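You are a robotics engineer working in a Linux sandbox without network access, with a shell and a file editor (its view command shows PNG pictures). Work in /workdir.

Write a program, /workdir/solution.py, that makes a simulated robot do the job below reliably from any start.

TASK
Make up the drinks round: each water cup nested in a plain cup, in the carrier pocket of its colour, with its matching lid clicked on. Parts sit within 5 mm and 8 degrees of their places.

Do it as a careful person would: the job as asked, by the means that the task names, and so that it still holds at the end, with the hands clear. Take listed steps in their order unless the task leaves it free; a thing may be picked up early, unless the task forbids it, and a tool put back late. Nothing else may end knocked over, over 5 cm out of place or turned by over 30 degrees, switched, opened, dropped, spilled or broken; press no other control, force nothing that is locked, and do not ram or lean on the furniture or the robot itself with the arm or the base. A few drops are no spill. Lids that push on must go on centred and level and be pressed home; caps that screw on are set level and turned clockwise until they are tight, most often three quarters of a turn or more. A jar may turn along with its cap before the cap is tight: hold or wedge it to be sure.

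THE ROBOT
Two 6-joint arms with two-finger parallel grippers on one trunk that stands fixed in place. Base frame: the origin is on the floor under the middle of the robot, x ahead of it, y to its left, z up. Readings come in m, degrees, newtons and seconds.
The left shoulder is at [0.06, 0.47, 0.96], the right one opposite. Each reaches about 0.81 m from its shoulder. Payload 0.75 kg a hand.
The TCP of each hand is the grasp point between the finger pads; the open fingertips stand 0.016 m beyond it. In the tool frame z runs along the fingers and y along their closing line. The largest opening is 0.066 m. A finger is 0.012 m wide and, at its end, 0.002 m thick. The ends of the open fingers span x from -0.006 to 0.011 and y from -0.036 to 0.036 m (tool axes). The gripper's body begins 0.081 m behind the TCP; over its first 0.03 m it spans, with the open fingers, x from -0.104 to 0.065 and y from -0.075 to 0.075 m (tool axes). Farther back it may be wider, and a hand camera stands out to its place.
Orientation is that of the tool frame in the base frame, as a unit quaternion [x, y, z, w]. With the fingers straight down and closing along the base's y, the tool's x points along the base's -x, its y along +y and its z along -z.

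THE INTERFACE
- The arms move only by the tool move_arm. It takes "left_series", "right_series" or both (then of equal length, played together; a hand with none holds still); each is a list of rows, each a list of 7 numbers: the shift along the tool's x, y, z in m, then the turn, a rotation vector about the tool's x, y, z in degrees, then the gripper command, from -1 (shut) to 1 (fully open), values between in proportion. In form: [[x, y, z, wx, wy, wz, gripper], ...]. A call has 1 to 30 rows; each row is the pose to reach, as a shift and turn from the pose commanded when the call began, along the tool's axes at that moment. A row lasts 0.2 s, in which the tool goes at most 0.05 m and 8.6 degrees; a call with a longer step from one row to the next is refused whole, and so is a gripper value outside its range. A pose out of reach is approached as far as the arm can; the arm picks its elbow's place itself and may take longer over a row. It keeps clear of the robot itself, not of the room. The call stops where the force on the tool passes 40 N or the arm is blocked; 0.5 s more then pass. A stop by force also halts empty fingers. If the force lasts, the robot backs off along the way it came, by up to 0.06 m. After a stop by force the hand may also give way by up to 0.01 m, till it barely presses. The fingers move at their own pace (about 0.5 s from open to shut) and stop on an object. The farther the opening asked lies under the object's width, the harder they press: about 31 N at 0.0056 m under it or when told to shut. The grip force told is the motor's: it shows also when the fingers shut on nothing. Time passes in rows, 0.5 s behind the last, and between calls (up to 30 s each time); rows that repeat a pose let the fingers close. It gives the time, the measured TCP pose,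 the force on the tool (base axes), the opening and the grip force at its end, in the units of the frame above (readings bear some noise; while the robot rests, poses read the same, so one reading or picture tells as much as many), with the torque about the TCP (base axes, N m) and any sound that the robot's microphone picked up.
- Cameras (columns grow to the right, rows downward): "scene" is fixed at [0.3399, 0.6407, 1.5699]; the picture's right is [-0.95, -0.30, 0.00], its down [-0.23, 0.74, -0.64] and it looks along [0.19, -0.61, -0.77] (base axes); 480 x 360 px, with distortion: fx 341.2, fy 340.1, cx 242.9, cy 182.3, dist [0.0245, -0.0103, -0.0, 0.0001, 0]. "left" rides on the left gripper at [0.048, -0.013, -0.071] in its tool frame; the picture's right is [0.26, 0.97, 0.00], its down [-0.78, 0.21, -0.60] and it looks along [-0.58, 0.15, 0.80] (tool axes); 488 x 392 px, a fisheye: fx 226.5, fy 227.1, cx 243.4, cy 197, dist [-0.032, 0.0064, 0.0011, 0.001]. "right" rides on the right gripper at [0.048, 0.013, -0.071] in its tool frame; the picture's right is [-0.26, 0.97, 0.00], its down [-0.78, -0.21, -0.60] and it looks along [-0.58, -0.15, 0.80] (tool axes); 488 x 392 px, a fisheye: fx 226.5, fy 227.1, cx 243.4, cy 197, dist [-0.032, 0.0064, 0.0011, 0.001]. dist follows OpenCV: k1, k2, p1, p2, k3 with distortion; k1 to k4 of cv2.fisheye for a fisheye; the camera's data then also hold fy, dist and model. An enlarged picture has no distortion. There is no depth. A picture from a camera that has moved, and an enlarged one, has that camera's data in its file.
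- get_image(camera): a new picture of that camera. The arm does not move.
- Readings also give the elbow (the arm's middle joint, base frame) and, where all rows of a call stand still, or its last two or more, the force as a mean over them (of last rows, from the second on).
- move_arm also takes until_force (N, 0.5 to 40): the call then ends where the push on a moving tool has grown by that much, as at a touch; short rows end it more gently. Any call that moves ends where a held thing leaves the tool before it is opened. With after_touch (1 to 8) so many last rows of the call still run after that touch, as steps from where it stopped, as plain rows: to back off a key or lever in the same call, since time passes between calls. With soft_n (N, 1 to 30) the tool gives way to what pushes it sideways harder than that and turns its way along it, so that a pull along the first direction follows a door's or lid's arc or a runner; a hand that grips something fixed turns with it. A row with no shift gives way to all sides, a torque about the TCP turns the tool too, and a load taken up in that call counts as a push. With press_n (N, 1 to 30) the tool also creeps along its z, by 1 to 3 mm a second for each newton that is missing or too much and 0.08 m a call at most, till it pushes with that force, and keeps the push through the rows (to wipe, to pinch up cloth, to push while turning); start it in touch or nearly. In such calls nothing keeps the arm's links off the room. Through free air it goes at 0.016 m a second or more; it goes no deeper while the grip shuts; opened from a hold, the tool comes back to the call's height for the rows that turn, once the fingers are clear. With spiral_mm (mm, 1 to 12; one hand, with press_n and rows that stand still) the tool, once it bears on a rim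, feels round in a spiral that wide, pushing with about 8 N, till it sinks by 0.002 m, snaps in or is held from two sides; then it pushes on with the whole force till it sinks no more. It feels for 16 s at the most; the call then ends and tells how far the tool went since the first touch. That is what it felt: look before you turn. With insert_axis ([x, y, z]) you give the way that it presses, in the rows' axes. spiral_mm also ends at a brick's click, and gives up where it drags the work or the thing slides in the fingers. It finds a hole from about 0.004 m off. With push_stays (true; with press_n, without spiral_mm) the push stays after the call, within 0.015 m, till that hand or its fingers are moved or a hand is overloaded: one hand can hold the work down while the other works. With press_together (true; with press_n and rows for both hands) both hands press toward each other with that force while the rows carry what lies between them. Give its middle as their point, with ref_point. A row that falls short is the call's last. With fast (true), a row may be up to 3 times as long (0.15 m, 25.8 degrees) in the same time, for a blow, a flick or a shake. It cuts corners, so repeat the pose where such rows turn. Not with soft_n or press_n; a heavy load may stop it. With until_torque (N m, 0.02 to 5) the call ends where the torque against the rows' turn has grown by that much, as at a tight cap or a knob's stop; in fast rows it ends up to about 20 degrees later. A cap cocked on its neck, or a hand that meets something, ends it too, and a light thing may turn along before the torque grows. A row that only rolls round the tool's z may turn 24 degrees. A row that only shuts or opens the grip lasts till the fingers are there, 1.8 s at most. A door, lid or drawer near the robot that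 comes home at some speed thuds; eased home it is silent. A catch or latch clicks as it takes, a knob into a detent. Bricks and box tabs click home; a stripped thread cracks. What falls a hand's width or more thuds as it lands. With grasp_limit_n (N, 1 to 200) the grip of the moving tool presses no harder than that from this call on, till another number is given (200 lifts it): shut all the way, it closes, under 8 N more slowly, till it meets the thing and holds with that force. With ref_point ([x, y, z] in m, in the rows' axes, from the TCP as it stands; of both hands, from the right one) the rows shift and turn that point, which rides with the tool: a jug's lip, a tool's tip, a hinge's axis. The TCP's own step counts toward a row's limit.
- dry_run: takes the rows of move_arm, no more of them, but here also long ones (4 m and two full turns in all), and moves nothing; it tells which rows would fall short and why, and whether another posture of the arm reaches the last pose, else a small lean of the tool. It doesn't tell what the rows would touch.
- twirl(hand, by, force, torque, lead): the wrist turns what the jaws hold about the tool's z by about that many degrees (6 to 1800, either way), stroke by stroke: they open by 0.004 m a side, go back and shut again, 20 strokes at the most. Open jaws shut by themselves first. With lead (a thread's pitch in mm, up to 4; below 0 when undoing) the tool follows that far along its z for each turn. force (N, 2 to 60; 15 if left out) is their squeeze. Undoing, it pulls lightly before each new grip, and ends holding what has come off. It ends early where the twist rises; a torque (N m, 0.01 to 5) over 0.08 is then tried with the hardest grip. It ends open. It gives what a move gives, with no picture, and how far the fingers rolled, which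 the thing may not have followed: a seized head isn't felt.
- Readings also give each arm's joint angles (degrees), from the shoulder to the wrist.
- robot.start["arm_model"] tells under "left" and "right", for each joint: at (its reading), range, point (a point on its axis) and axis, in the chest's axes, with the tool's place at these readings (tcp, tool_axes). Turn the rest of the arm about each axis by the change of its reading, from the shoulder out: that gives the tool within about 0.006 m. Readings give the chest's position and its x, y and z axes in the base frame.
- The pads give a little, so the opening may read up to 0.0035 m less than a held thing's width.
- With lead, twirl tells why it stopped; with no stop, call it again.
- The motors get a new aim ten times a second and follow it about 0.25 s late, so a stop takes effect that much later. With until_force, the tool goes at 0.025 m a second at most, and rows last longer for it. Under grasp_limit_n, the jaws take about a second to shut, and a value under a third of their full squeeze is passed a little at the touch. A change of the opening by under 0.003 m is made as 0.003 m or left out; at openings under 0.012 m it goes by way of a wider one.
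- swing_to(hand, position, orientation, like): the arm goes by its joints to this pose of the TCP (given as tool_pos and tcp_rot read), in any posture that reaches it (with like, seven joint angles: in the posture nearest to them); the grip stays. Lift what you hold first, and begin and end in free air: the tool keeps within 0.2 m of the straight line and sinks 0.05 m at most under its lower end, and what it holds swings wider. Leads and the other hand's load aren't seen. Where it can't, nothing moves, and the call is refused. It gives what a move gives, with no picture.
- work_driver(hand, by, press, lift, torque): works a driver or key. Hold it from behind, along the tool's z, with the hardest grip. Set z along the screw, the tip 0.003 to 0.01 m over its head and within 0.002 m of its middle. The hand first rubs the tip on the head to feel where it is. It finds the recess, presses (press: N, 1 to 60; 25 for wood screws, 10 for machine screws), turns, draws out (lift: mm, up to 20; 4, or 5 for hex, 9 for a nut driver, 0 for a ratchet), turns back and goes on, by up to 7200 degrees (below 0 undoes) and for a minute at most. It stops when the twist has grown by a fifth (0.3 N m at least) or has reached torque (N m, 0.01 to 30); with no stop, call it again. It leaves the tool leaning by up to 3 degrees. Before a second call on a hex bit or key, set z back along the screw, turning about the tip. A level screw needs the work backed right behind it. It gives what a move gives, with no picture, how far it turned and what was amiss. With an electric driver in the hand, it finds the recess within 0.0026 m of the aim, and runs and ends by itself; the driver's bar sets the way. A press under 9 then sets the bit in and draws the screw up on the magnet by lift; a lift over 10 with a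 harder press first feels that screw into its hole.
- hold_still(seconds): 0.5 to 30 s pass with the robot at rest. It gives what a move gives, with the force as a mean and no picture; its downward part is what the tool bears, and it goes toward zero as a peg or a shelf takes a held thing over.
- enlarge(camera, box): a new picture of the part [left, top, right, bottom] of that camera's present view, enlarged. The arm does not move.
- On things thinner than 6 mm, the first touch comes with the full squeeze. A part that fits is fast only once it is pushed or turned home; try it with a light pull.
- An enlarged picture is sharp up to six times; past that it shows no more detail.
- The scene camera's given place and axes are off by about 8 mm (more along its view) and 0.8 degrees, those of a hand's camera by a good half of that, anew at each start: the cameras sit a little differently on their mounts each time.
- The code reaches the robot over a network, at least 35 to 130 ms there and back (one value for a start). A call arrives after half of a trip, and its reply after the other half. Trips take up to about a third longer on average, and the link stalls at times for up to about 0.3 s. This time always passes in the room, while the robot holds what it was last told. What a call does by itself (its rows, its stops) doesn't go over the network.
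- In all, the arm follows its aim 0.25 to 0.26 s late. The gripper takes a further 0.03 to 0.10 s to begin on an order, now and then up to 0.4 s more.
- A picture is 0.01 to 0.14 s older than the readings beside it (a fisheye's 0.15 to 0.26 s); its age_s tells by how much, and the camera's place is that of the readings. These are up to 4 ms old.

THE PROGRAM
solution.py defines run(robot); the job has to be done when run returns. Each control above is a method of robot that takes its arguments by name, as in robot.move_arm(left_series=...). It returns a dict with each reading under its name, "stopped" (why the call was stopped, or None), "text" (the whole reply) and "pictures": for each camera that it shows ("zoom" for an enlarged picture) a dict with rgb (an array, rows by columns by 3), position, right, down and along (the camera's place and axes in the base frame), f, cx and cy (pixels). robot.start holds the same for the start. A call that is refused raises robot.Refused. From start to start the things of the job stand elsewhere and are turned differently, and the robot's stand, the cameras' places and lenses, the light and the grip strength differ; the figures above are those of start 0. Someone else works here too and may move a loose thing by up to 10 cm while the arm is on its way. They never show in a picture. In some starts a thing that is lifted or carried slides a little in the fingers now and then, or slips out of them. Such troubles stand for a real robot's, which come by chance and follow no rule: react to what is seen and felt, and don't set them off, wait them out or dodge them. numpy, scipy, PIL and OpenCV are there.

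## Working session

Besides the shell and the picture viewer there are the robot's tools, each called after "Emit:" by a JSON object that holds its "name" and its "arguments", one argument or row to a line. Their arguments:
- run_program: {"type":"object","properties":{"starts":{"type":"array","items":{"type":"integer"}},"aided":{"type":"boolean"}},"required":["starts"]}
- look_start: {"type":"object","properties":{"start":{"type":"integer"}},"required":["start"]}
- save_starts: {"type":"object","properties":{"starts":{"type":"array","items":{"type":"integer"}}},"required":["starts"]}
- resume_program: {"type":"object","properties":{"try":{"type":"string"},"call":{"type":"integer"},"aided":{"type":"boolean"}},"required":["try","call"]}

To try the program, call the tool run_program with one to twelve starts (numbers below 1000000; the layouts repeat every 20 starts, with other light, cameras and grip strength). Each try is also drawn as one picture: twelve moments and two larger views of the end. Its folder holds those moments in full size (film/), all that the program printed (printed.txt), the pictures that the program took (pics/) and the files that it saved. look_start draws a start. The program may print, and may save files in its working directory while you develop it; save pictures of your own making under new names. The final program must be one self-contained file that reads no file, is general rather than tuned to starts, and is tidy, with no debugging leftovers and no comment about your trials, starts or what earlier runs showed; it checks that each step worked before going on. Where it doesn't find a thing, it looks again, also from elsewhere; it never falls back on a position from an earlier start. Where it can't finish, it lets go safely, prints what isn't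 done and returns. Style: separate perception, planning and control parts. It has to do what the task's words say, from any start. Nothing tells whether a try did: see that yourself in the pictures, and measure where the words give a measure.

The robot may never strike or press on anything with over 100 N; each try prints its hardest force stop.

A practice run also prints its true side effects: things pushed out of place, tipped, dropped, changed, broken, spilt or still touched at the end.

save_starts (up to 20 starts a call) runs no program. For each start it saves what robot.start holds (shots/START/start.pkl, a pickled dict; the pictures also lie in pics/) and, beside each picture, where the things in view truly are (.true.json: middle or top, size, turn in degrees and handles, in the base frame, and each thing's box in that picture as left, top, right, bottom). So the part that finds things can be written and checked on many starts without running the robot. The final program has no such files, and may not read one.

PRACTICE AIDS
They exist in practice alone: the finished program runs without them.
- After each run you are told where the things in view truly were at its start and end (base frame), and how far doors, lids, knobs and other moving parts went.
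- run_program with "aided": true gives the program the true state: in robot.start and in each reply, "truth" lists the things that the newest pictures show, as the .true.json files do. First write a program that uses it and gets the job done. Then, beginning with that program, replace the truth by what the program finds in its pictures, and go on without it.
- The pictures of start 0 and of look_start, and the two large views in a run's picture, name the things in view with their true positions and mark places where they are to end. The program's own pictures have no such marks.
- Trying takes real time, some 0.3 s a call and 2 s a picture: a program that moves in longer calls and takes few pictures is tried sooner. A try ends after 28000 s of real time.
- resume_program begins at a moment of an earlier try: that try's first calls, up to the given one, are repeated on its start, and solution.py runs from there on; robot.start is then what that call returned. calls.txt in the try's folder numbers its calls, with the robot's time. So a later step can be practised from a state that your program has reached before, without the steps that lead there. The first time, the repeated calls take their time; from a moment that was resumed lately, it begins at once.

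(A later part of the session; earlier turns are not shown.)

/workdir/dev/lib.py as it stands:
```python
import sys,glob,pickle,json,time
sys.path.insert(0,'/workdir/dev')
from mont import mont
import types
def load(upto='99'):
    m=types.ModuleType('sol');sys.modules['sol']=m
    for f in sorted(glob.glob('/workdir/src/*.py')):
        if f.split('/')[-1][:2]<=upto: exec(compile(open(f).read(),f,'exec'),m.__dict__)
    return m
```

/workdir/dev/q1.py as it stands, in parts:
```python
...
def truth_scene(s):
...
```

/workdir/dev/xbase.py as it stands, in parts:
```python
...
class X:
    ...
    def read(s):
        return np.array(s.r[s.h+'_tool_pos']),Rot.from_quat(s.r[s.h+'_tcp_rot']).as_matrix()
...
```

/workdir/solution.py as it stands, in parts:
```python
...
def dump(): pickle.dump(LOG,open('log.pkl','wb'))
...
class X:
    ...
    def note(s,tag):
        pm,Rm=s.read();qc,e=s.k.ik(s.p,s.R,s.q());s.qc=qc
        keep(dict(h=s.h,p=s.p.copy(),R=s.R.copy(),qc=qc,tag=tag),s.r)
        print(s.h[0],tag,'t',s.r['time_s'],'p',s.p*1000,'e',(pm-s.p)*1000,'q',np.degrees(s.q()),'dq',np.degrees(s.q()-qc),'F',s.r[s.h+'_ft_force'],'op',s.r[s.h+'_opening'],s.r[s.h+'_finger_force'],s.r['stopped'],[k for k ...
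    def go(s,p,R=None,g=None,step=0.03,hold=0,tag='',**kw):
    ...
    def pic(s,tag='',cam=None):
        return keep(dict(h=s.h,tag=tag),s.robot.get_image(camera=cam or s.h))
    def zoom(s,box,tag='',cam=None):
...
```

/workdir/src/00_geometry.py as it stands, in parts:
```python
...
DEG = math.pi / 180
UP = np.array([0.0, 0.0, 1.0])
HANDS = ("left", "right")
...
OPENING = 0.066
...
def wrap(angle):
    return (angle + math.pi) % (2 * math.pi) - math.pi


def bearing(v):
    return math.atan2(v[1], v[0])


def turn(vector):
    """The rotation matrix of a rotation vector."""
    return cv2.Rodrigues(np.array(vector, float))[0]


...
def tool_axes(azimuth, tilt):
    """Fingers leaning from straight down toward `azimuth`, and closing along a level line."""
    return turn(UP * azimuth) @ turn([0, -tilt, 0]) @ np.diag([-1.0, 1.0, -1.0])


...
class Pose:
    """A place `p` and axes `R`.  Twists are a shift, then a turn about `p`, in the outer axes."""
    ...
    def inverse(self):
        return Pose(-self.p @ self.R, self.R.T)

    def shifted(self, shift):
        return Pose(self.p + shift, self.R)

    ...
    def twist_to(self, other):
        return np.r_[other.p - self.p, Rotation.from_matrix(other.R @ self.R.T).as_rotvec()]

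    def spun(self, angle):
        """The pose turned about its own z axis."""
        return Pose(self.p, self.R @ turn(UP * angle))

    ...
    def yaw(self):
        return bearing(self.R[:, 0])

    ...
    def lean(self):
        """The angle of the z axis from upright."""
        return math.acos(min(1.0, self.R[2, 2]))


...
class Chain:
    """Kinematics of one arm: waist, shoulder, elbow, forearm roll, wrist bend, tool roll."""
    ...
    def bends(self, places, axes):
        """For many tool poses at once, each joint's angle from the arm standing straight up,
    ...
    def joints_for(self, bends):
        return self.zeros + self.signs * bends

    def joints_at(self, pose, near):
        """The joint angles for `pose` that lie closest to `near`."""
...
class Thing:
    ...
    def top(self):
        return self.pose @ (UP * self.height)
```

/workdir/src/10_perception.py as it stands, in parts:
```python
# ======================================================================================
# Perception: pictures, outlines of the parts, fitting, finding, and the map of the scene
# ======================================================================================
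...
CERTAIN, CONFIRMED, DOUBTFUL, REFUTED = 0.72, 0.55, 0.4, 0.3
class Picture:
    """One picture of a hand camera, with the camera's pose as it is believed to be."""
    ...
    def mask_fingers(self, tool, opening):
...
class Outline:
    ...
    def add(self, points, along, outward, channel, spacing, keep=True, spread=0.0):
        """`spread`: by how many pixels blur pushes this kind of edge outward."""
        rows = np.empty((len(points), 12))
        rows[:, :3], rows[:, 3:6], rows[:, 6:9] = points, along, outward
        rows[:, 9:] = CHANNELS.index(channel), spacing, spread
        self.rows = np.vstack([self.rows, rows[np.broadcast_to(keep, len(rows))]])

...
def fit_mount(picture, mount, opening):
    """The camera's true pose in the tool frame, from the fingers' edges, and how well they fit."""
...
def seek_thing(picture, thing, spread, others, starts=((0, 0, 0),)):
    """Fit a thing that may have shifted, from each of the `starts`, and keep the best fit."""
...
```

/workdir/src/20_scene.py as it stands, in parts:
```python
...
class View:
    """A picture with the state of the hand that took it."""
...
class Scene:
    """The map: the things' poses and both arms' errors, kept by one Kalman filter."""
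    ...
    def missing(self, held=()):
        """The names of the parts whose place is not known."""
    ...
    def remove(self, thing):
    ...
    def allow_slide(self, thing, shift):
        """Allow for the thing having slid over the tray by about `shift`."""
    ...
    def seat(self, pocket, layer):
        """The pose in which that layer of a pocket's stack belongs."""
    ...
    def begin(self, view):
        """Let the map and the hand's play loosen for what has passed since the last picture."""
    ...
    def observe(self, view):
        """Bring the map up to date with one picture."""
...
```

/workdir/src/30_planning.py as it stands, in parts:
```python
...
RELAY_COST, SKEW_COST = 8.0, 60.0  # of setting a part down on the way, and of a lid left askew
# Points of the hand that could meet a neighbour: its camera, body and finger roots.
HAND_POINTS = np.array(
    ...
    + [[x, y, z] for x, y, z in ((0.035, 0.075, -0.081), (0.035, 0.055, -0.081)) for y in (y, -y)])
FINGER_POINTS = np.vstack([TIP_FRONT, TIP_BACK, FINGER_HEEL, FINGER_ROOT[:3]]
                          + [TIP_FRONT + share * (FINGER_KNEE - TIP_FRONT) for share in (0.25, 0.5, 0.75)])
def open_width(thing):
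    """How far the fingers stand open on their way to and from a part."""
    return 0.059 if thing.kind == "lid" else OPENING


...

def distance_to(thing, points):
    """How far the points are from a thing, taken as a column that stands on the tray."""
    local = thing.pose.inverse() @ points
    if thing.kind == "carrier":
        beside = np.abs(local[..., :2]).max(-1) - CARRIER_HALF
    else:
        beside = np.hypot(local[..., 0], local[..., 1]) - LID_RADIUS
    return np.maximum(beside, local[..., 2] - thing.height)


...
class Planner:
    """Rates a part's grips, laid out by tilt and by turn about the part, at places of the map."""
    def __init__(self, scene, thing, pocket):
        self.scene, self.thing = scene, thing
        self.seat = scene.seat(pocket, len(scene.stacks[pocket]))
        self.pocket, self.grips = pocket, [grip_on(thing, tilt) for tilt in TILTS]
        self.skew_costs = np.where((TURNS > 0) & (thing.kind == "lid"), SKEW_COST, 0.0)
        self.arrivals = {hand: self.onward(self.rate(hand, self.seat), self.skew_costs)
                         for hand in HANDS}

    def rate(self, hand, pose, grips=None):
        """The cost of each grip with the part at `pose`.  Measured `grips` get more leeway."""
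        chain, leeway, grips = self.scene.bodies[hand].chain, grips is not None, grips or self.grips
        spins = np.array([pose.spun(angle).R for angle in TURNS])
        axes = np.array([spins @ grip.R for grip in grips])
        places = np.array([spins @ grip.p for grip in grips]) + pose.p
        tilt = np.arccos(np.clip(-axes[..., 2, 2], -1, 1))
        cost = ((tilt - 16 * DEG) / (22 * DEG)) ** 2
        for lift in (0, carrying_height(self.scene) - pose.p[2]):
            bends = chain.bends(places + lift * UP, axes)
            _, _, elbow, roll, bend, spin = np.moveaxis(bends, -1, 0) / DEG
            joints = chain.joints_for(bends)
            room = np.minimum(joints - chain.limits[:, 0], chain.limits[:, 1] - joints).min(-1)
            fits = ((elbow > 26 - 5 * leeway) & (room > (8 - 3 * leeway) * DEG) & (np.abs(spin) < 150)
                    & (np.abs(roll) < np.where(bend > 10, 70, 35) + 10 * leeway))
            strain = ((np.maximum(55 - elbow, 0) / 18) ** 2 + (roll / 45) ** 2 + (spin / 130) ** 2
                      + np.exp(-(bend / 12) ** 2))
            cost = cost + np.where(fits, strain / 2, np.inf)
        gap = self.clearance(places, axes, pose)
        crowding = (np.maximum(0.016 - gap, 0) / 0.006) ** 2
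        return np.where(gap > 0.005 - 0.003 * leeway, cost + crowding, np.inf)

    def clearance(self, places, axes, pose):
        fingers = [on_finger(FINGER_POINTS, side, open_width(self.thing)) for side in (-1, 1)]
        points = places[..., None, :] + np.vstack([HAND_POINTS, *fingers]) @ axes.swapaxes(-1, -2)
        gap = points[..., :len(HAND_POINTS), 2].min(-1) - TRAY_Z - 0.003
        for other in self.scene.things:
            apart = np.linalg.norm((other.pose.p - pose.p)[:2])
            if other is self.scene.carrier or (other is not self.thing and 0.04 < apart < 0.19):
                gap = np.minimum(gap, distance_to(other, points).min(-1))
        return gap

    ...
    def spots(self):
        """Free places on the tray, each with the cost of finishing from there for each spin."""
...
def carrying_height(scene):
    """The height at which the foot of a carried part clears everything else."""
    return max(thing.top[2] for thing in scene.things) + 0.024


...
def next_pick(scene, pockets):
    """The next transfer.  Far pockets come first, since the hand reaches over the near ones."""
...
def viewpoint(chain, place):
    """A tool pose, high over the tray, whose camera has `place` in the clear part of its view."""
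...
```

```bash
cd /workdir; python3 - <<'E'
p='src/30_planning.py';s=open(p).read()
a=s.index('# Points of the hand');b=s.index('FINGER_POINTS =')
s=s[:a]+'''# Points of the left hand that could meet a neighbour: its camera's underside and its body.
HAND_POINTS = np.array(
    [[x, y, z] for x, z in ((0.058, -0.063), (0.066, -0.08)) for y in (-0.031, -0.02, -0.009, 0.002)]
    + [[x, y, z] for x, z in ((0.037, -0.081), (0.045, -0.11)) for y in np.linspace(-0.075, 0.075, 7)])
'''+s[b:]
s=s.replace('''def distance_to(''','''def release_height(thing):
    """How far over its seat a part is let go, so that the fingertips stay off the rim below."""
    return 0.006 if thing.kind == "cup" and thing.colour != "white" else 0.0


def distance_to(''')
s=s.replace("self.seat = scene.seat(pocket, len(scene.stacks[pocket]))","self.seat = scene.seat(pocket, len(scene.stacks[pocket])).shifted(release_height(thing) * UP)")
s=s.replace("elbow > 26 - 5 * leeway","elbow > 19 - 5 * leeway")
s=s.replace("(np.maximum(55 - elbow, 0) / 18) ** 2","(np.maximum(55 - elbow, 0) / 20) ** 3")
s=s.replace("self.clearance(places, axes, pose)","self.clearance(hand, places, axes, pose)").replace("def clearance(self, places","def clearance(self, hand, places")
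s=s.replace("        points = places[..., None, :] + np.vstack([HAND_POINTS, *fingers]) @ axes.swapaxes(-1, -2)","        points = np.vstack([HAND_POINTS * [1, 1 if hand == \"left\" else -1, 1], *fingers])\n        points = places[..., None, :] + points @ axes.swapaxes(-1, -2)")
open(p,'w').write(s)
E
cd dev; export OMP_NUM_THREADS=1; python3 q1.py 0 1 2 3 4 5 6 7 8 9 > /tmp/a & python3 q1.py 10 11 12 13 14 15 16 17 18 19 >/tmp/b; wait; cat /tmp/a /tmp/b | awk -F'|' '{printf "%s:", substr($1,1,3); for(i=1;i<=NF;i++) if ($i ~ /t4[4-9]|t5|spot|NONE|SKEW/) printf "%s|", $i; print ""}'
```

```text
0 6:0 6s Lpc>spot t16 c14 | Rpc t44 c5 | Rbwc t48 c5 | Rrwc>spot t20 c13 | Lbl>spot t16 c14 | Rbl t44 c5 | Lrl t44 c4 |
1 1:1 1s Lpc t48 c6 | Rrwc t56 c9 |
2 1: Rpc t48 c7 | Lbl t48 c8 |
3 2:3 2s Lpc t44 c5 | Lpc>spot t16 c13 | Rpc t44 c5 | Lpc t44 c7 |
4 3:4 3s Lpc t56 c7 | NONE|
5 2: Lpc>spot t16 c10 |
6 1:
7 3: Lpc>spot t20 c10 | Lpc>spot t20 c10 |
8 4:8 4s Rpc t44 c4 | Lpc>spot t16 c11 | Lpc>spot t28 c12 |
9 1: Rrwc t44 c5 |
10 :10 8s Lpc>spot t16 c12 | Lpc>spot t16 c11 | NONE|
11 :11 3s Rpc t56 c8 | Lpc>spot t20 c14 | Rpc t44 c5 | Lpc>spot t52 c22 | Rpc t48 c7 | Rrwc t48 c6 | Rrl t48 c6 |
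12 : Rgwc>spot t16 c12 |
13 : Rrwc t52 c7 |
14 : Rrwc t44 c6 |
15 :
16 : Rgwc>spot t20 c9 | Rywc>spot t24 c9 |
17 : Rrwc t52 c7 |
18 : Lpc>spot t16 c9 | Lpc t52 c9 |
19 : Rbwc t48 c6 | Rrwc>spot t16 c10 | Rgwc t52 c7 | Lbl t48 c5 | Rgl t44 c8|
```

```bash
cd /workdir/dev; export OMP_NUM_THREADS=1; cat > q3.py <<'E'
from q1 import *
np.set_printoptions(precision=1,suppress=True,linewidth=200)
for s in (4,10):
    sc=truth_scene(s)
    for k,t in enumerate([t for t in sc.loose if str(t)=='plain cup']): t.pose=sc.seat(k,0);sc.stacks[k].append(t)
    cup=[t for t in sc.loose if str(t)=='red water cup'][0]
    P=Planner(sc,cup,0);print(s,TILTS[8:]/DEG)
    for h in HANDS:
        print(h,'seat',P.rate(h,P.seat).min(1)[8:],'origin',P.rate(h,cup.pose).min(1)[8:])
    for spot,rates,fin in P.spots(): 
        if np.isfinite(fin.min()) or np.isfinite(rates['right'].min()) and spot.p[1]>-.15: print('   ',spot.p[:2]*1000,'%.1f R %.1f'%(fin.min(),rates['right'].min()),end='')
    print()
E
python3 q3.py
```

```text
4 [32. 36. 40. 44. 48. 52. 56.]
left seat [1.6 1.1 1.2 1.7 2.3 3.6 5.8] origin [inf inf inf inf inf inf inf]
right seat [inf inf inf inf inf inf inf] origin [1.  1.5 1.7 2.3 2.6 2.9 3.4]
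    [385. 281.] 11.1 R inf    [410. 281.] 11.2 R inf    [410. 306.] 10.8 R inf    [410. 331.] 10.8 R inf    [435. 256.] 11.6 R inf    [435. 281.] 11.2 R inf    [435. 306.] 10.8 R inf    [435. 331.] 10.9 R inf    [460. 156.] 11.5 R inf    [460. 231.] 11.3 R inf    [460. 256.] 11.0 R inf    [460. 281.] 10.9 R inf    [460. 306.] 10.8 R inf    [485. 156.] 11.4 R inf    [485. 181.] 10.8 R inf    [485. 206.] 10.8 R inf    [485. 231.] 10.8 R inf    [485. 256.] 10.7 R inf    [485. 281.] 10.7 R inf    [485. 306.] 10.7 R inf    [510. 156.] 11.3 R inf    [510. 181.] 10.7 R inf    [510. 206.] 10.5 R inf    [510. 231.] 10.5 R inf    [510. 256.] 10.5 R inf    [510. 281.] 10.5 R inf    [510. 306.] 10.5 R inf    [ 535. -144.] inf R 0.0    [535. 156.] 11.3 R inf    [535. 181.] 10.6 R inf    [535. 206.] 10.4 R inf    [535. 231.] 10.4 R inf    [535. 256.] 10.4 R inf    [535. 281.] 10.4 R inf    [560. 156.] 11.2 R inf    [560. 181.] 10.5 R inf    [560. 206.] 10.4 R inf    [560. 231.] 10.3 R inf    [560. 256.] 10.3 R inf    [585. 156.] 11.2 R inf    [585. 181.] 10.4 R inf    [585. 206.] 10.3 R inf    [610. 156.] 11.1 R inf
10 [32. 36. 40. 44. 48. 52. 56.]
left seat [inf inf inf inf inf inf 7.1] origin [inf inf inf inf inf inf inf]
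right seat [inf inf inf inf inf 4.5 6.2] origin [0.9 2.3 1.9 2.3 4.2 3.  3.4]
    [440.  75.] 17.3 R 0.9    [440. 100.] 16.7 R 1.4    [ 465. -275.] 16.5 R 0.0    [465. 100.] 16.2 R 1.9    [465. 250.] 19.6 R inf    [465. 275.] 19.0 R inf    [ 490. -300.] 16.5 R 0.0    [490. 100.] 17.1 R 3.0    [490. 125.] 19.2 R 4.3    [490. 150.] 19.9 R inf    [490. 225.] 19.5 R inf    [490. 250.] 19.2 R inf    [490. 275.] 18.9 R inf    [515. 100.] 21.6 R 7.4    [515. 125.] 19.3 R inf    [515. 150.] 19.3 R inf    [515. 175.] 19.5 R inf    [515. 200.] 19.2 R inf    [515. 225.] 19.1 R inf    [515. 250.] 19.0 R inf    [515. 275.] 18.9 R inf    [540. 100.] 21.7 R inf    [540. 125.] 19.4 R inf    [540. 150.] 19.5 R inf    [540. 175.] 19.2 R inf    [540. 200.] 19.1 R inf    [540. 225.] 19.2 R inf    [540. 250.] 18.9 R inf    [540. 275.] 18.9 R inf    [565. 100.] 19.9 R inf    [565. 125.] 21.3 R inf    [565. 150.] 21.2 R inf    [565. 175.] 19.2 R inf    [565. 200.] 19.3 R inf    [565. 225.] 19.1 R inf    [565. 250.] 19.0 R inf    [565. 275.] 19.1 R inf    [590. 100.] 20.1 R inf    [590. 125.] 21.4 R inf    [590. 150.] 21.2 R inf    [590. 175.] 21.1 R inf    [590. 200.] 21.1 R inf    [590. 225.] 19.2 R inf    [590. 250.] 19.1 R inf    [590. 275.] 19.1 R inf    [615. 100.] 21.8 R inf    [615. 125.] 19.8 R inf    [615. 150.] 19.5 R inf
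```

```bash
cd /workdir; python3 - <<'E'
p='src/30_planning.py';s=open(p).read()
s=s.replace("(room > (8 - 3 * leeway) * DEG)","(room > (2.5 - 1.5 * leeway) * DEG)")
s=s.replace("+ np.exp(-(bend / 12) ** 2))","+ np.exp(-(bend / 12) ** 2) + 10 * np.exp(-np.abs(room) / (3 * DEG)))")
open(p,'w').write(s)
E
cd dev; export OMP_NUM_THREADS=1; python3 q1.py 0 1 2 3 4 5 6 7 8 9 > /tmp/a & python3 q1.py 10 11 12 13 14 15 16 17 18 19 >/tmp/b; wait; cat /tmp/a /tmp/b | awk -F'|' '{printf "%s:", substr($1,1,3); for(i=1;i<=NF;i++) if ($i ~ /t4[4-9]|t5|spot|NONE|SKEW/) printf "%s|", $i; print ""}'
```

```text
0 6:0 6s Lpc>spot t16 c14 | Rpc t44 c5 | Rbwc t48 c5 | Rrwc>spot t20 c13 | Lbl>spot t16 c14 | Rbl t44 c5 | Lrl t44 c4 |
1 1:1 1s Lpc t48 c6 | Rrwc t52 c9 |
2 1: Rpc t44 c7 | Lbl t48 c9 |
3 2:3 2s Lpc t44 c5 | Lpc>spot t16 c14 | Rpc t44 c5 | Lpc t48 c8 |
4 1:4 1s Lpc t52 c7 | Rrwc t56 c12 | Lbl t52 c8 |
5 2: Lpc>spot t16 c10 |
6 1:
7 4: Lpc>spot t20 c10 | Lpc>spot t20 c10 |
8 3:8 3s Rpc t44 c4 | Lpc>spot t16 c11 | Lpc t48 c11 |
9 1:9 1s Lpc t44 c5 | Rrwc t44 c5 |
10 :10 4s Lpc t56 c9 | Lpc>spot t16 c12 | Lpc>spot t16 c11 | Rrwc t52 c8 | Rrl t48 c9 | Lbl>spot t12 c12 |
11 :11 3s Rpc t52 c8 | Lpc>spot t20 c14 | Rpc t44 c5 | Lpc>spot t52 c22 | Rpc t44 c6 | Rrwc t48 c6 | Rrl t48 c6 |
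12 : Rgwc t48 c11 |
13 : Rrwc t52 c7 |
14 : Rrwc t44 c6 |
15 :
16 : Rgwc>spot t20 c9 | Lywc t56 c8 |
17 : Rrwc t52 c7 |
18 : Rpc t48 c8 | Lpc t48 c9 |
19 : Rbwc t48 c6 | Rrwc>spot t16 c10 | Rgwc t52 c8 | Lbl t48 c5 | Rgl t44 c8|
```

```bash
cd /workdir; cat > src/40_control.py <<'E'
# ======================================================================================
# Control: moving a soft arm to true poses, and working its fingers and camera
# ======================================================================================

ROW_TIME, ROW_SHIFT, ROW_TURN, MOST_ROWS = 0.2, 0.048, 8.3 * DEG, 30
FREE_SPEED, LOADED_SPEED, FINE_SPEED = 0.2, 0.13, 0.04
GRIP_FORCE = 10.0


class Setback(Exception):
    """A step did not work out, and the job has to go on from a fresh look."""


def tool_reading(reply, hand):
    return Pose(reply[f"{hand}_tool_pos"], Rotation.from_quat(reply[f"{hand}_tcp_rot"]).as_matrix())


class Arm:
    """One arm.  It steers the frame of the part that it holds, or is about to take."""

    def __init__(self, robot, hand, body):
        self.robot, self.hand, self.body, self.chain = robot, hand, body, body.chain
        camera = Picture(robot.start["pictures"][hand]).pose
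        self.nominal_mount = tool_reading(robot.start, hand).inverse() @ camera
        self.grip = Pose([0, 0, 0])  # the tool in the steered frame
        self.held = None
        self.fingers = OPENING  # the opening asked for
        self.command = None  # the pose asked for; None where a stop has left it unknown
        self.lag_errors = np.zeros((2, 6))
        self.read(robot.start)

    def read(self, reply):
        self.reply, self.opening = reply, reply[f"{self.hand}_opening"]
        angles = np.radians(reply[f"{self.hand}_joint angles"])[self.chain.used]
        self.q = self.chain.joints_at(tool_reading(reply, self.hand), angles)

    # ---- where the arm is, and where its joints have to go

    def frame_at(self, q):
        return self.body.tool(q)[0] @ self.grip.inverse()

    @property
    def frame(self):
        return self.frame_at(self.q)

    def posture(self, goal, near, yaw_slack=2 * DEG):
        """Joint angles near `near` that put the frame at `goal`, giving way only in its yaw."""
        weight = 1 / np.r_[[0.0001] * 3, 0.05 * DEG, 0.05 * DEG, yaw_slack]
        q, pull = near.copy(), np.diag(1 / (np.array([30, 30, 30, 8, 30, 30]) * DEG))
        for _ in range(12):
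            tool, by_errors = self.body.tool(q)
            frame, jacobian = tool @ self.grip.inverse(), by_errors[:, :6]
            jacobian[:3] += np.cross(jacobian[3:].T, frame.p - tool.p).T
            step = np.linalg.lstsq(np.vstack([jacobian * weight[:, None], pull]),
                                   np.r_[frame.twist_to(goal) * weight, pull @ (near - q)], rcond=None)[0]
            largest = np.abs(step).max()
            q += step * min(1, 8 * DEG / max(largest, 1e-9))
            q[2] = max(q[2], self.chain.zeros[2] + 8 * DEG)
            if largest < 0.02 * DEG:
                break
        return q

    def path_to(self, end, speed):
        """Postures, one for each row, that ease the frame round the shoulder to the posture `end`."""
        first, last = self.frame, self.frame_at(end)
        offsets = np.array([first.p, last.p]) - self.chain.shoulder
        polar = np.array([[math.hypot(x, y), math.atan2(y, x), z] for x, y, z in offsets])
        count = math.ceil(max(np.linalg.norm(last.p - first.p) / (speed * ROW_TIME),
                              np.abs(end - self.q).max() / (6 * DEG), 1e-3))
        ramp = min(count, 3)
        shares = np.convolve(np.ones(count), np.ones(ramp)).cumsum() / (count * ramp)
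        path = []
        for share in shares[:-1]:
            radius, angle, height = polar[0] + share * (polar[1] - polar[0])
            guess = self.q + share * (end - self.q)
            axes = self.frame_at(guess).R
            if self.held:
                upright = first.R[:, 2] + share * (last.R[:, 2] - first.R[:, 2])
                axes = turn(np.cross(axes[:, 2], upright)) @ axes
            place = self.chain.shoulder + [radius * math.cos(angle), radius * math.sin(angle), height]
            path.append(self.posture(Pose(place, axes), guess, 90 * DEG))
        return path + [end]

    def lag(self, q, senses):
        """How far from its command friction and weight leave each joint, after it has turned
        forward (1) or back (-1).  A command half way between the two (0) holds it still."""
        tool, _, joints = self.chain.forward(q)
        levers = np.linalg.norm((np.array([joints[2], joints[4], tool.p]) - self.chain.shoulder)[:, :2], axis=1)
        load = levers @ [0.4, 0.4, 0.2]
        forward, back = self.lag_errors + DEG * np.array([
            [-0.2, 1.37 * load - 0.24, 0.03, -0.25, -0.3, -0.25],
            [0.2, 4.8 * load + 0.59, 0.93, 0.25, 0.25, 0.25]])
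        return (forward + back + senses * (forward - back)) / 2

    # ---- moving

    def resync(self):
        """Make the robot's command known, by asking for the pose at which the tool is."""
        tool = self.chain.forward(self.q)[0]
        self.read(self.robot.swing_to(
            hand=self.hand, position=tool.p.tolist(),
            orientation=Rotation.from_matrix(tool.R).as_quat().tolist(),
            like=list(self.reply[f"{self.hand}_joint angles"])))
        self.command = tool

    def send(self, poses, **options):
        """Command these poses in turn, with rows put in where a step would be too long."""
        steps = [self.command]
        for pose in poses:
            before, twist = steps[-1], steps[-1].twist_to(pose)
            count = 1 + int(max(np.linalg.norm(twist[:3]) / ROW_SHIFT, np.linalg.norm(twist[3:]) / ROW_TURN))
            steps += [before.moved(twist * (k + 1) / count) for k in range(count)]
        steps.pop(0)
        while steps:
            rows, origin = [], self.command
            while steps and len(rows) < MOST_ROWS and (not rows or np.linalg.norm(rows[-1][3:6]) < 150):
                self.command = steps.pop(0)
                twist = origin.twist_to(self.command)
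                rows.append(np.r_[twist[:3] @ origin.R, twist[3:] @ origin.R / DEG,
                                  2 * self.fingers / OPENING - 1].tolist())
            self.read(self.robot.move_arm(**{f"{self.hand}_series": rows}, **options))
            trouble = self.reply["stopped"] or next((key for key in self.reply if "out of reach" in key), None)
            if trouble:
                self.command = None
                raise Setback(f"the {self.hand} arm was stopped: {trouble}")

    def follow(self, path):
        """Take the joints through the postures of `path`, leading each by its lag."""
        if self.command is None:
            self.resync()
        track = np.array([self.q, *path])
        senses, mark, turning = np.zeros((len(path), 6)), self.q.copy(), np.zeros(6)
        for k, q in enumerate(path):
            moved = np.abs(q - mark) > 0.06 * DEG
            turning[moved], mark[moved] = np.sign(q - mark)[moved], q[moved]
            senses[k] = turning
        # The first row only takes up the slack, and the last two let the arm come to rest.
        commands = [q - self.lag(q, sense) for q, sense in zip(track, [senses[min(1, len(path) - 1)], *senses])]
        self.send([self.chain.forward(q)[0] for q in commands + commands[-1:] * 2])
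        miss = np.clip(self.q - path[-1], -0.5 * DEG, 0.5 * DEG)
        self.lag_errors += 0.4 * miss * [turning > 0, turning < 0]

    def travel(self, goal):
        """Go a long way, through free air."""
        tool = goal @ self.grip
        near = self.chain.joints_for(self.chain.bends(tool.p, tool.R))
        if np.isnan(near).any():
            raise Setback(f"the {self.hand} arm cannot reach that far")
        self.follow(self.path_to(self.posture(goal, near), LOADED_SPEED if self.held else FREE_SPEED))

    def reach(self, goal, speed=FINE_SPEED):
        """Go a short way, in a straight line."""
        self.follow(self.path_to(self.posture(goal, self.q), speed))

    def miss(self, goal):
        """How far the frame is from `goal`: across, in height, and in lean."""
        twist = self.frame.twist_to(goal)
        return np.array([np.linalg.norm(twist[:2]), abs(twist[2]), np.linalg.norm(twist[3:5])])

    def settle(self, goal, tolerance):
        """Go to `goal`, and correct by the joints' readings till the frame is that near it."""
        for _ in range(5):
            self.reach(goal)
            if (self.miss(goal) < tolerance).all():
                return

    def rise(self, height):
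        frame = self.frame
        if frame.p[2] < height - 0.005:
            self.reach(Pose([*frame.p[:2], height], frame.R), LOADED_SPEED / 2)

    def set_fingers(self, opening):
        """Open or shut the fingers, with the joints held still."""
        self.fingers = opening
        if self.command is None:
            self.resync()
        still = self.chain.forward(self.q - self.lag(self.q, 0))[0]
        self.send([still] * 8, grasp_limit_n=GRIP_FORCE)

    # ---- seeing

    def view(self):
        """A new picture, with the camera and what the hand holds placed as they are believed to be."""
        picture = Picture(self.robot.get_image(camera=self.hand)["pictures"][self.hand])
        self.q = self.chain.joints_at(picture.pose @ self.nominal_mount.inverse(), self.q)
        if self.body.mount is None:
            mount, match = fit_mount(picture, self.nominal_mount, self.opening)
            if match < CERTAIN:
                raise Setback(f"the {self.hand} fingers do not show clearly")
            self.body.mount = mount
        view = View(picture, self.body, self.q, [])
        view.aim()
        picture.mask_fingers(view.tool, self.opening)
        if self.held:
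            self.held.pose = self.frame
            view.held.append(self.held)
        return view


E
cat > src/50_job.py <<'E'
# ======================================================================================
# The job
# ======================================================================================

# Places to look at, from the middle of the carrier, when parts are missing from the map.
SURVEY = ((-0.02, 0.27), (-0.13, 0.2), (-0.02, -0.27), (-0.13, -0.2), (-0.12, -0.36), (0.05, -0.16),
          (-0.12, 0.36), (0.05, 0.16), (-0.15, 0.0), (0.0, 0.0), (0.05, 0.38), (0.05, -0.38))
FIRST_VIEWS = ((0.52, 0.02), (0.50, 0.12), (0.50, -0.1), (0.44, 0.0), (0.60, 0.0))
ROUGH = np.array([0.0015, 0.004, 1.5 * DEG])
CLOSE = np.array([0.0012, 0.002, 1.5 * DEG])
EXACT = np.array([0.0007, 0.002, 1.0 * DEG])


class Job:
    def __init__(self, robot):
        self.scene = Scene({hand: Chain(robot.start, hand) for hand in HANDS})
        self.arms = {hand: Arm(robot, hand, self.scene.bodies[hand]) for hand in HANDS}
        self.out = set(HANDS)  # the hands that are not parked

    # ---- looking

    def look(self, arm):
        view = arm.view()
        self.scene.begin(view)
        view.aim()
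        if arm.held:
            self.check_hold(arm, view)
        self.scene.observe(view)
        return view

    def check_hold(self, arm, view):
        """Measure how the part lies in the fingers."""
        thing = arm.held
        spread = np.r_[[0.003] * 3, 4 * DEG, 4 * DEG, 0.01 * DEG]
        if not seek_thing(view.picture, thing, spread, self.scene.stacked, np.outer([0, -0.007], UP)):
            raise Setback(f"the {thing} is not seen in the fingers")
        arm.grip = thing.pose.inverse() @ view.tool

    def look_at(self, hand, place):
        arm = self.use(hand)
        arm.grip = Pose([0, 0, 0])
        arm.travel(viewpoint(arm.chain, place))
        self.look(arm)

    def survey(self):
        """Look about till every part is on the map."""
        scene = self.scene
        for hand in HANDS:
            for place in FIRST_VIEWS:
                if not scene.bodies[hand].aligned:
                    self.look_at(hand, place)
        held = [arm.held for arm in self.arms.values() if arm.held]
        free = [hand for hand in HANDS if not self.arms[hand].held]
        places = [place[:2] for place in scene.vacated] + list(scene.carrier.pose.p[:2] + SURVEY)
        scene.vacated = []
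        for place in places:
            if not scene.missing(held):
                return
            self.look_at(min(free, key=lambda h: np.linalg.norm(self.arms[h].chain.shoulder[:2] - place)), place)

    # ---- moving

    def use(self, hand):
        """Clear the way for one arm."""
        for other in self.out - {hand}:
            self.park(self.arms[other])
        self.out.add(hand)
        return self.arms[hand]

    def park(self, arm):
        if arm.held:
            tilt = math.acos(-arm.grip.R[2, 2])
        else:
            arm.grip, tilt = Pose([0, 0, 0]), 10 * DEG
        arm.travel(parking(arm.chain, tilt) @ arm.grip.inverse())
        self.out.discard(arm.hand)

    def steer(self, arm, mark, goal, tolerance):
        """Bring the frame to `goal()`, which goes by the thing `mark`, and see that it is there."""
        for _ in range(4):
            aim = goal()
            arm.settle(aim, tolerance)
            self.sight(arm, mark)
            if np.linalg.norm(goal().p - aim.p) > 0.012:
                raise Setback(f"the {mark} has moved")
            if (arm.miss(goal()) < 1.3 * tolerance).all():
                return
        if (arm.miss(goal()) > 2.5 * tolerance).any():
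            raise Setback(f"the {arm.hand} hand does not come to rest at the {mark}")

    def sight(self, arm, mark):
        self.look(arm)
        if mark and mark not in self.scene.located:
            raise Setback(f"the {mark} has moved")

    # ---- one transfer

    def take(self, pick):
        arm, thing, scene = self.use(pick.hand), pick.thing, self.scene
        arm.grip, arm.fingers, yaw = pick.grip, open_width(thing), thing.pose.yaw

        def over(height):
            return lambda: Pose(thing.pose.p + height * UP).spun(yaw)

        arm.travel(over(carrying_height(scene) - thing.pose.p[2])())
        scene.allow_slide(thing, 0.002)
        self.sight(arm, thing)
        self.steer(arm, thing, over(0.024), ROUGH)
        self.steer(arm, thing, over(0), CLOSE)
        arm.set_fingers(0)
        arm.grip = thing.pose.inverse() @ arm.body.tool(arm.q)[0]
        arm.held = thing
        scene.remove(thing)
        arm.rise(carrying_height(scene))
        self.look(arm)

    def deliver(self, arm, pocket):
        thing, scene = arm.held, self.scene
        placing = Planner(scene, thing, pocket).placing(arm.hand, arm.grip)
        stack = scene.stacks[pocket]
        mark = None if placing.spot else stack[-1] if stack else scene.carrier

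        def over(height):
            return lambda: (placing.spot or scene.seat(pocket, len(stack))).spun(placing.spin).shifted(height * UP)

        arm.travel(over(carrying_height(scene) - over(0)().p[2])())
        scene.allow_slide(scene.carrier, 0.002)
        self.sight(arm, mark)
        if placing.spot:
            self.steer(arm, mark, over(0.012), 2 * ROUGH)
            arm.settle(over(0)(), ROUGH * [2, 0.4, 1])
        elif thing.kind == "cup":
            self.steer(arm, mark, over(mark.top[2] - over(0)().p[2] + 0.008), ROUGH)
            self.steer(arm, mark, over(0.012), ROUGH)
            arm.settle(over(release_height(thing))(), CLOSE * [1.5, 1, 1])
        else:
            self.steer(arm, mark, over(0.010), EXACT)
            self.press(arm, mark, over)
        arm.set_fingers(open_width(thing))
        arm.held, thing.pose = None, over(0)()
        scene.add(thing, scene.ON_TRAY if placing.spot else scene.IN_CARRIER)
        if not placing.spot:
            stack.append(thing)
        arm.rise(carrying_height(scene))
        self.look(arm)

    def press(self, arm, mark, over):
        raise NotImplementedError

    def step(self):
        scene = self.scene
        self.survey()
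        layer = min(map(len, scene.stacks))
        if layer == 3:
            return False
        pick = next_pick(scene, [i for i, stack in enumerate(scene.stacks) if len(stack) == layer])
        self.take(pick)
        self.deliver(self.arms[pick.hand], pick.pocket)
        return True

    def recover(self):
        for arm in self.arms.values():
            if arm.hand in self.out:
                if arm.held:
                    raise RuntimeError("setback with a held thing")
                arm.rise(carrying_height(self.scene))

    def carry_out(self):
        for _ in range(30):
            try:
                if not self.step():
                    break
            except Setback as setback:
                print(setback)
                self.recover()


def run(robot):
    Job(robot).carry_out()
E
python3 - <<'E'
p='/workdir/src/30_planning.py';s=open(p).read()
s=s.rstrip()+'''


def parking(chain, tilt):
    """A tool pose that is out of the other arm's way."""
    azimuth = -math.copysign(15 * DEG, chain.shoulder[1])
    place = chain.shoulder + turn(UP * azimuth) @ [0.23 + 0.2 * math.sin(tilt), 0, 0.08]
    return Pose(place, tool_axes(azimuth, tilt))


'''
open(p,'w').write(s)
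E
cat > dev/wrap.py <<'E'


# ---------------- development wrapper (not part of the final program) ----------------
import io, pickle, time, traceback, os
np.set_printoptions(precision=1, suppress=True, linewidth=220)
class _P(pickle.Pickler):
    def persistent_id(s, o):
        if isinstance(o, _Robot): return ('robot', '')
        if isinstance(o, type) and globals().get(o.__name__) is o and o.__module__ == Pose.__module__: return ('class', o.__name__)
class _U(pickle.Unpickler):
    robot = None
    def persistent_load(s, k): return s.robot if k[0] == 'robot' else globals()[k[1]]
def _dumps(o):
    f = io.BytesIO(); _P(f).dump(o); return f.getvalue()
def _loads(b, robot=None):
    u = _U(io.BytesIO(b)); u.robot = robot; return u.load()
_LOG, _LOOKS, _CALLS, _CHECK = [], [], [], {}
def _say(*a): _LOG.append(' '.join(str(x) for x in a))
_print = print
def print(*a): _say('PRINT', *a); _print(*a)
class _Robot:
    def __init__(s, r):
        s.r, s.start, s.Refused, s.n, s.truth, s.t = r, r.start, r.Refused, 0, None, 0
    def __getattr__(s, name):
        if name.startswith('__'): raise AttributeError(name)
        def call(**kw):
            s.n += 1; r = getattr(s.r, name)(**kw); s.t = r.get('time_s', s.t)
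            if name == 'get_image': s.pic = r['pictures'][kw['camera']]; s.truth = r.get('truth')
            _CALLS.append((s.n, name, kw, {k: v for k, v in r.items() if k not in ('pictures', 'text')}))
            odd = {k: v for k, v in r.items() if not k.startswith(('left_', 'right_', 'chest', 'left joints allow', 'right joints allow')) and k not in ('text', 'pictures', 'truth', 'time_s', 'taken') and v is not None}
            if odd: _say('   #%d ODD' % s.n, odd)
            return r
        return call
def _short(t): return ''.join(w[0] for w in str(t).split()) if t.kind != 'carrier' else 'C'
def _radial(arm, v):
    a = bearing(arm.frame.p - arm.chain.shoulder); return turn(UP * -a) @ v
def _wrap(cls, name):
    def deco(f):
        g = getattr(cls, name); setattr(cls, name, lambda s, *a, **k: f(g, s, *a, **k))
    return deco
@_wrap(Arm, 'follow')
def _(g, s, path):
    q0 = s.q.copy()
    try: g(s, path)
    finally:
        d = s.frame_at(path[-1]).twist_to(s.frame)
        _say('   #%d %s move n%d err' % (s.robot.n, s.hand[0], len(path)), _radial(s, d[:3]) * 1000, _radial(s, d[3:]) / DEG, 'want', np.round((path[-1] - q0) / DEG, 2).tolist(), 'miss', np.round((s.q - path[-1]) / DEG, 2).tolist(), 'F', s.reply[s.hand + '_ft_force'])
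@_wrap(Arm, 'set_fingers')
def _(g, s, o):
    f = s.frame; g(s, o)
    _say('   #%d fingers %.3f -> %.4f force %s drift' % (s.robot.n, o, s.opening, s.reply[s.hand + '_finger_force']), _radial(s, s.frame.p - f.p) * 1000)
@_wrap(Job, 'look')
def _(g, s, arm):
    state, t0, f0, g0 = _dumps(s), time.time(), arm.body.tool(arm.q)[0], arm.grip
    try: return g(s, arm)
    finally:
        R = arm.robot; pic = dict(R.pic); pic['rgb'] = cv2.imencode('.png', np.asarray(pic['rgb']))[1]
        _LOOKS.append(dict(n=R.n, hand=arm.hand, state=state, pic=pic, truth=R.truth))
        d = f0.twist_to(arm.body.tool(arm.q)[0]); held = ''
        if arm.held:
            e = (f0 @ g0.inverse()).twist_to(f0 @ arm.grip.inverse())
            held = 'HELD %.2f %s %s' % (arm.held.match or 0, _radial(arm, e[:3]) * 1000, _radial(arm, e[3:]) / DEG)
        _say('  #%d LOOK%d %s t%.0f' % (R.n, len(_LOOKS) - 1, arm.hand[0], R.t), _radial(arm, d[:3]) * 1000, _radial(arm, d[3:]) / DEG, held,
             ' '.join('%s:%.0f' % (_short(t), 100 * t.match) for t in s.scene.things if t.match is not None),
             'MISSING %d' % len(s.scene.missing([a.held for a in s.arms.values() if a.held])) if s.scene.missing([a.held for a in s.arms.values() if a.held]) else '')
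@_wrap(Job, 'steer')
def _(g, s, arm, mark, goal, tol):
    g(s, arm, mark, goal, tol); d = goal().twist_to(arm.frame)
    _say('  steered z%.3f' % goal().p[2], _radial(arm, d[:3]) * 1000, _radial(arm, d[3:]) / DEG, 'q', arm.q / DEG)
@_wrap(Job, 'take')
def _(g, s, p):
    _say('TAKE', p.hand, p.thing, p.thing.pose.p * 1000, 'pocket', p.pocket, 'tilt %.0f cost %.1f' % (np.degrees(np.arccos(-p.grip.R[2, 2])), p.cost)); g(s, p)
@_wrap(Job, 'deliver')
def _(g, s, arm, pocket):
    t = arm.held; _say(' DELIVER', t); _CHECK[arm.robot.n] = _dumps((s, arm.hand, pocket)); g(s, arm, pocket)
    st = s.scene.stacks[pocket]
    if t in st:
        d = s.scene.seat(pocket, st.index(t)).twist_to(t.pose); _say(' SEATED', t, d[:3] * 1000, d[3:] / DEG, t.match, t.pose.p * 1000)
@_wrap(Job, 'step')
def _(g, s):
    R = s.arms['left'].robot; _CHECK[R.n] = _dumps((s, None, None)); _say('STEP at call', R.n); return g(s)
_run = run
def run(robot):
    R = _Robot(robot); t0 = time.time()
    try:
        if RESUME:
            R.n = RESUME[1]
            job, hand, pocket = _loads(pickle.load(open('/workdir/runs/%s/dev.pkl' % RESUME[0], 'rb'))['check'][R.n], R)
            experiment(job, hand, pocket, R)
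        else: _run(R)
    except BaseException as e:
        if type(e).__name__ in ('KeyboardInterrupt', 'SystemExit'): raise
        _say(traceback.format_exc()); _print(traceback.format_exc()[-500:])
    finally:
        _print('calls', R.n, 'looks', len(_LOOKS), 'robot time', R.t, 'wall %.0f' % (time.time() - t0))
        open('log.txt', 'w').write('\n'.join(_LOG) + '\n')
        pickle.dump(dict(looks=_LOOKS, calls=_CALLS, check=_CHECK, truth=robot.start.get('truth')), open('dev.pkl', 'wb'))
def experiment(job, hand, pocket, R):
    if hand: job.deliver(job.arms[hand], pocket)
    job.carry_out()
RESUME = None
E
cat > dev/build.py <<'E'
import sys,glob
s=''.join(open(f).read() for f in sorted(glob.glob('/workdir/src/*.py')))
if sys.argv[1:2]!=['final']:
    s+=open('/workdir/dev/wrap.py').read()
    if len(sys.argv)>2: s+='RESUME = (%r, %s)\n'%(sys.argv[1],sys.argv[2])
    if len(sys.argv)>3: s+=open(sys.argv[3]).read()
compile(s,'solution.py','exec');open('/workdir/solution.py','w').write(s);print(len(s.splitlines()),'lines')
E
tail -c 200 src/00_geometry.py | cat -A | tail -4; tail -c 100 src/10_perception.py | cat -A | tail -4; python3 dev/build.py
```

```text
    def top(self):$
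        return self.pose @ (UP * self.height)$
$
$
            return carrier$
    return None$
$
$
1660 lines
```

Emit:
{"name": "run_program", "arguments": {
  "starts": [14],
  "aided": true
}}

```text
start 14: the program ran to its end; ended at 67 s after 36 calls; force stops 0; side effects: round outer1 is still touched; picture: runs/006_start14/film.png
truly, at the start (base frame, m): cup carrier middle [0.487, 0.016, 0.771], turned -91.0 degrees; plain cup middle [0.512, 0.178, 0.786], turned 167.0 degrees; water cup middle [0.306, -0.217, 0.786], turned -156.0 degrees; plain cup middle [0.502, 0.358, 0.786], turned 133.0 degrees; water cup middle [0.418, -0.154, 0.786], turned 165.0 degrees; plain cup middle [0.319, 0.298, 0.786], turned -172.0 degrees; water cup middle [0.474, -0.296, 0.786], turned -95.0 degrees; plain cup middle [0.4, 0.322, 0.786], turned -91.0 degrees; water cup middle [0.553, -0.184, 0.786], turned 99.0 degrees; cup lid middle [0.327, -0.036, 0.763], turned -1.0 degrees; cup lid middle [0.335, 0.152, 0.763], turned -91.0 degrees; cup lid middle [0.332, -0.118, 0.763], turned -91.0 degrees; cup lid middle [0.334, 0.062, 0.763], turned -91.0 degrees; drinks tray middle [0.442, 0.016, 0.754], turned -91.0 degrees; drinks leaflet middle [0.75, 0.108, 0.883], turned -97.0 degrees
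truly, at the end (base frame, m): cup carrier middle [0.487, 0.016, 0.771], turned -91.0 degrees; plain cup middle [0.513, 0.18, 0.87], turned 167.0 degrees; water cup middle [0.306, -0.217, 0.786], turned -156.0 degrees; plain cup middle [0.502, 0.358, 0.786], turned 133.0 degrees; water cup middle [0.418, -0.154, 0.786], turned 165.0 degrees; plain cup middle [0.319, 0.298, 0.786], turned -172.0 degrees; water cup middle [0.474, -0.296, 0.786], turned -95.0 degrees; plain cup middle [0.4, 0.322, 0.786], turned -91.0 degrees; water cup middle [0.553, -0.184, 0.786], turned 99.0 degrees; cup lid middle [0.327, -0.036, 0.763], turned -1.0 degrees; cup lid middle [0.335, 0.152, 0.763], turned -91.0 degrees; cup lid middle [0.332, -0.118, 0.763], turned -91.0 degrees; cup lid middle [0.334, 0.062, 0.763], turned -91.0 degrees; drinks tray middle [0.442, 0.016, 0.754], turned -91.0 degrees; drinks leaflet middle [0.75, 0.108, 0.883], turned -97.0 degrees
the plain cup is not seen in the fingers
gers

During handling of the above exception, another exception occurred:

Traceback (most recent call last):
  File "solution.py", line 1649, in run
    else: _run(R)
          ~~~~^^^
  File "solution.py", line 1559, in run
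    Job(robot).carry_out()
    ~~~~~~~~~~~~~~~~~~~~^^
  File "solution.py", line 1555, in carry_out
    self.recover()
    ~~~~~~~~~~~~^^
  File "solution.py", line 1545, in recover
    raise RuntimeError("setback with a held thing")
RuntimeError: setback with a held thing

calls 36 looks 14 robot time 67.2 wall 90
```

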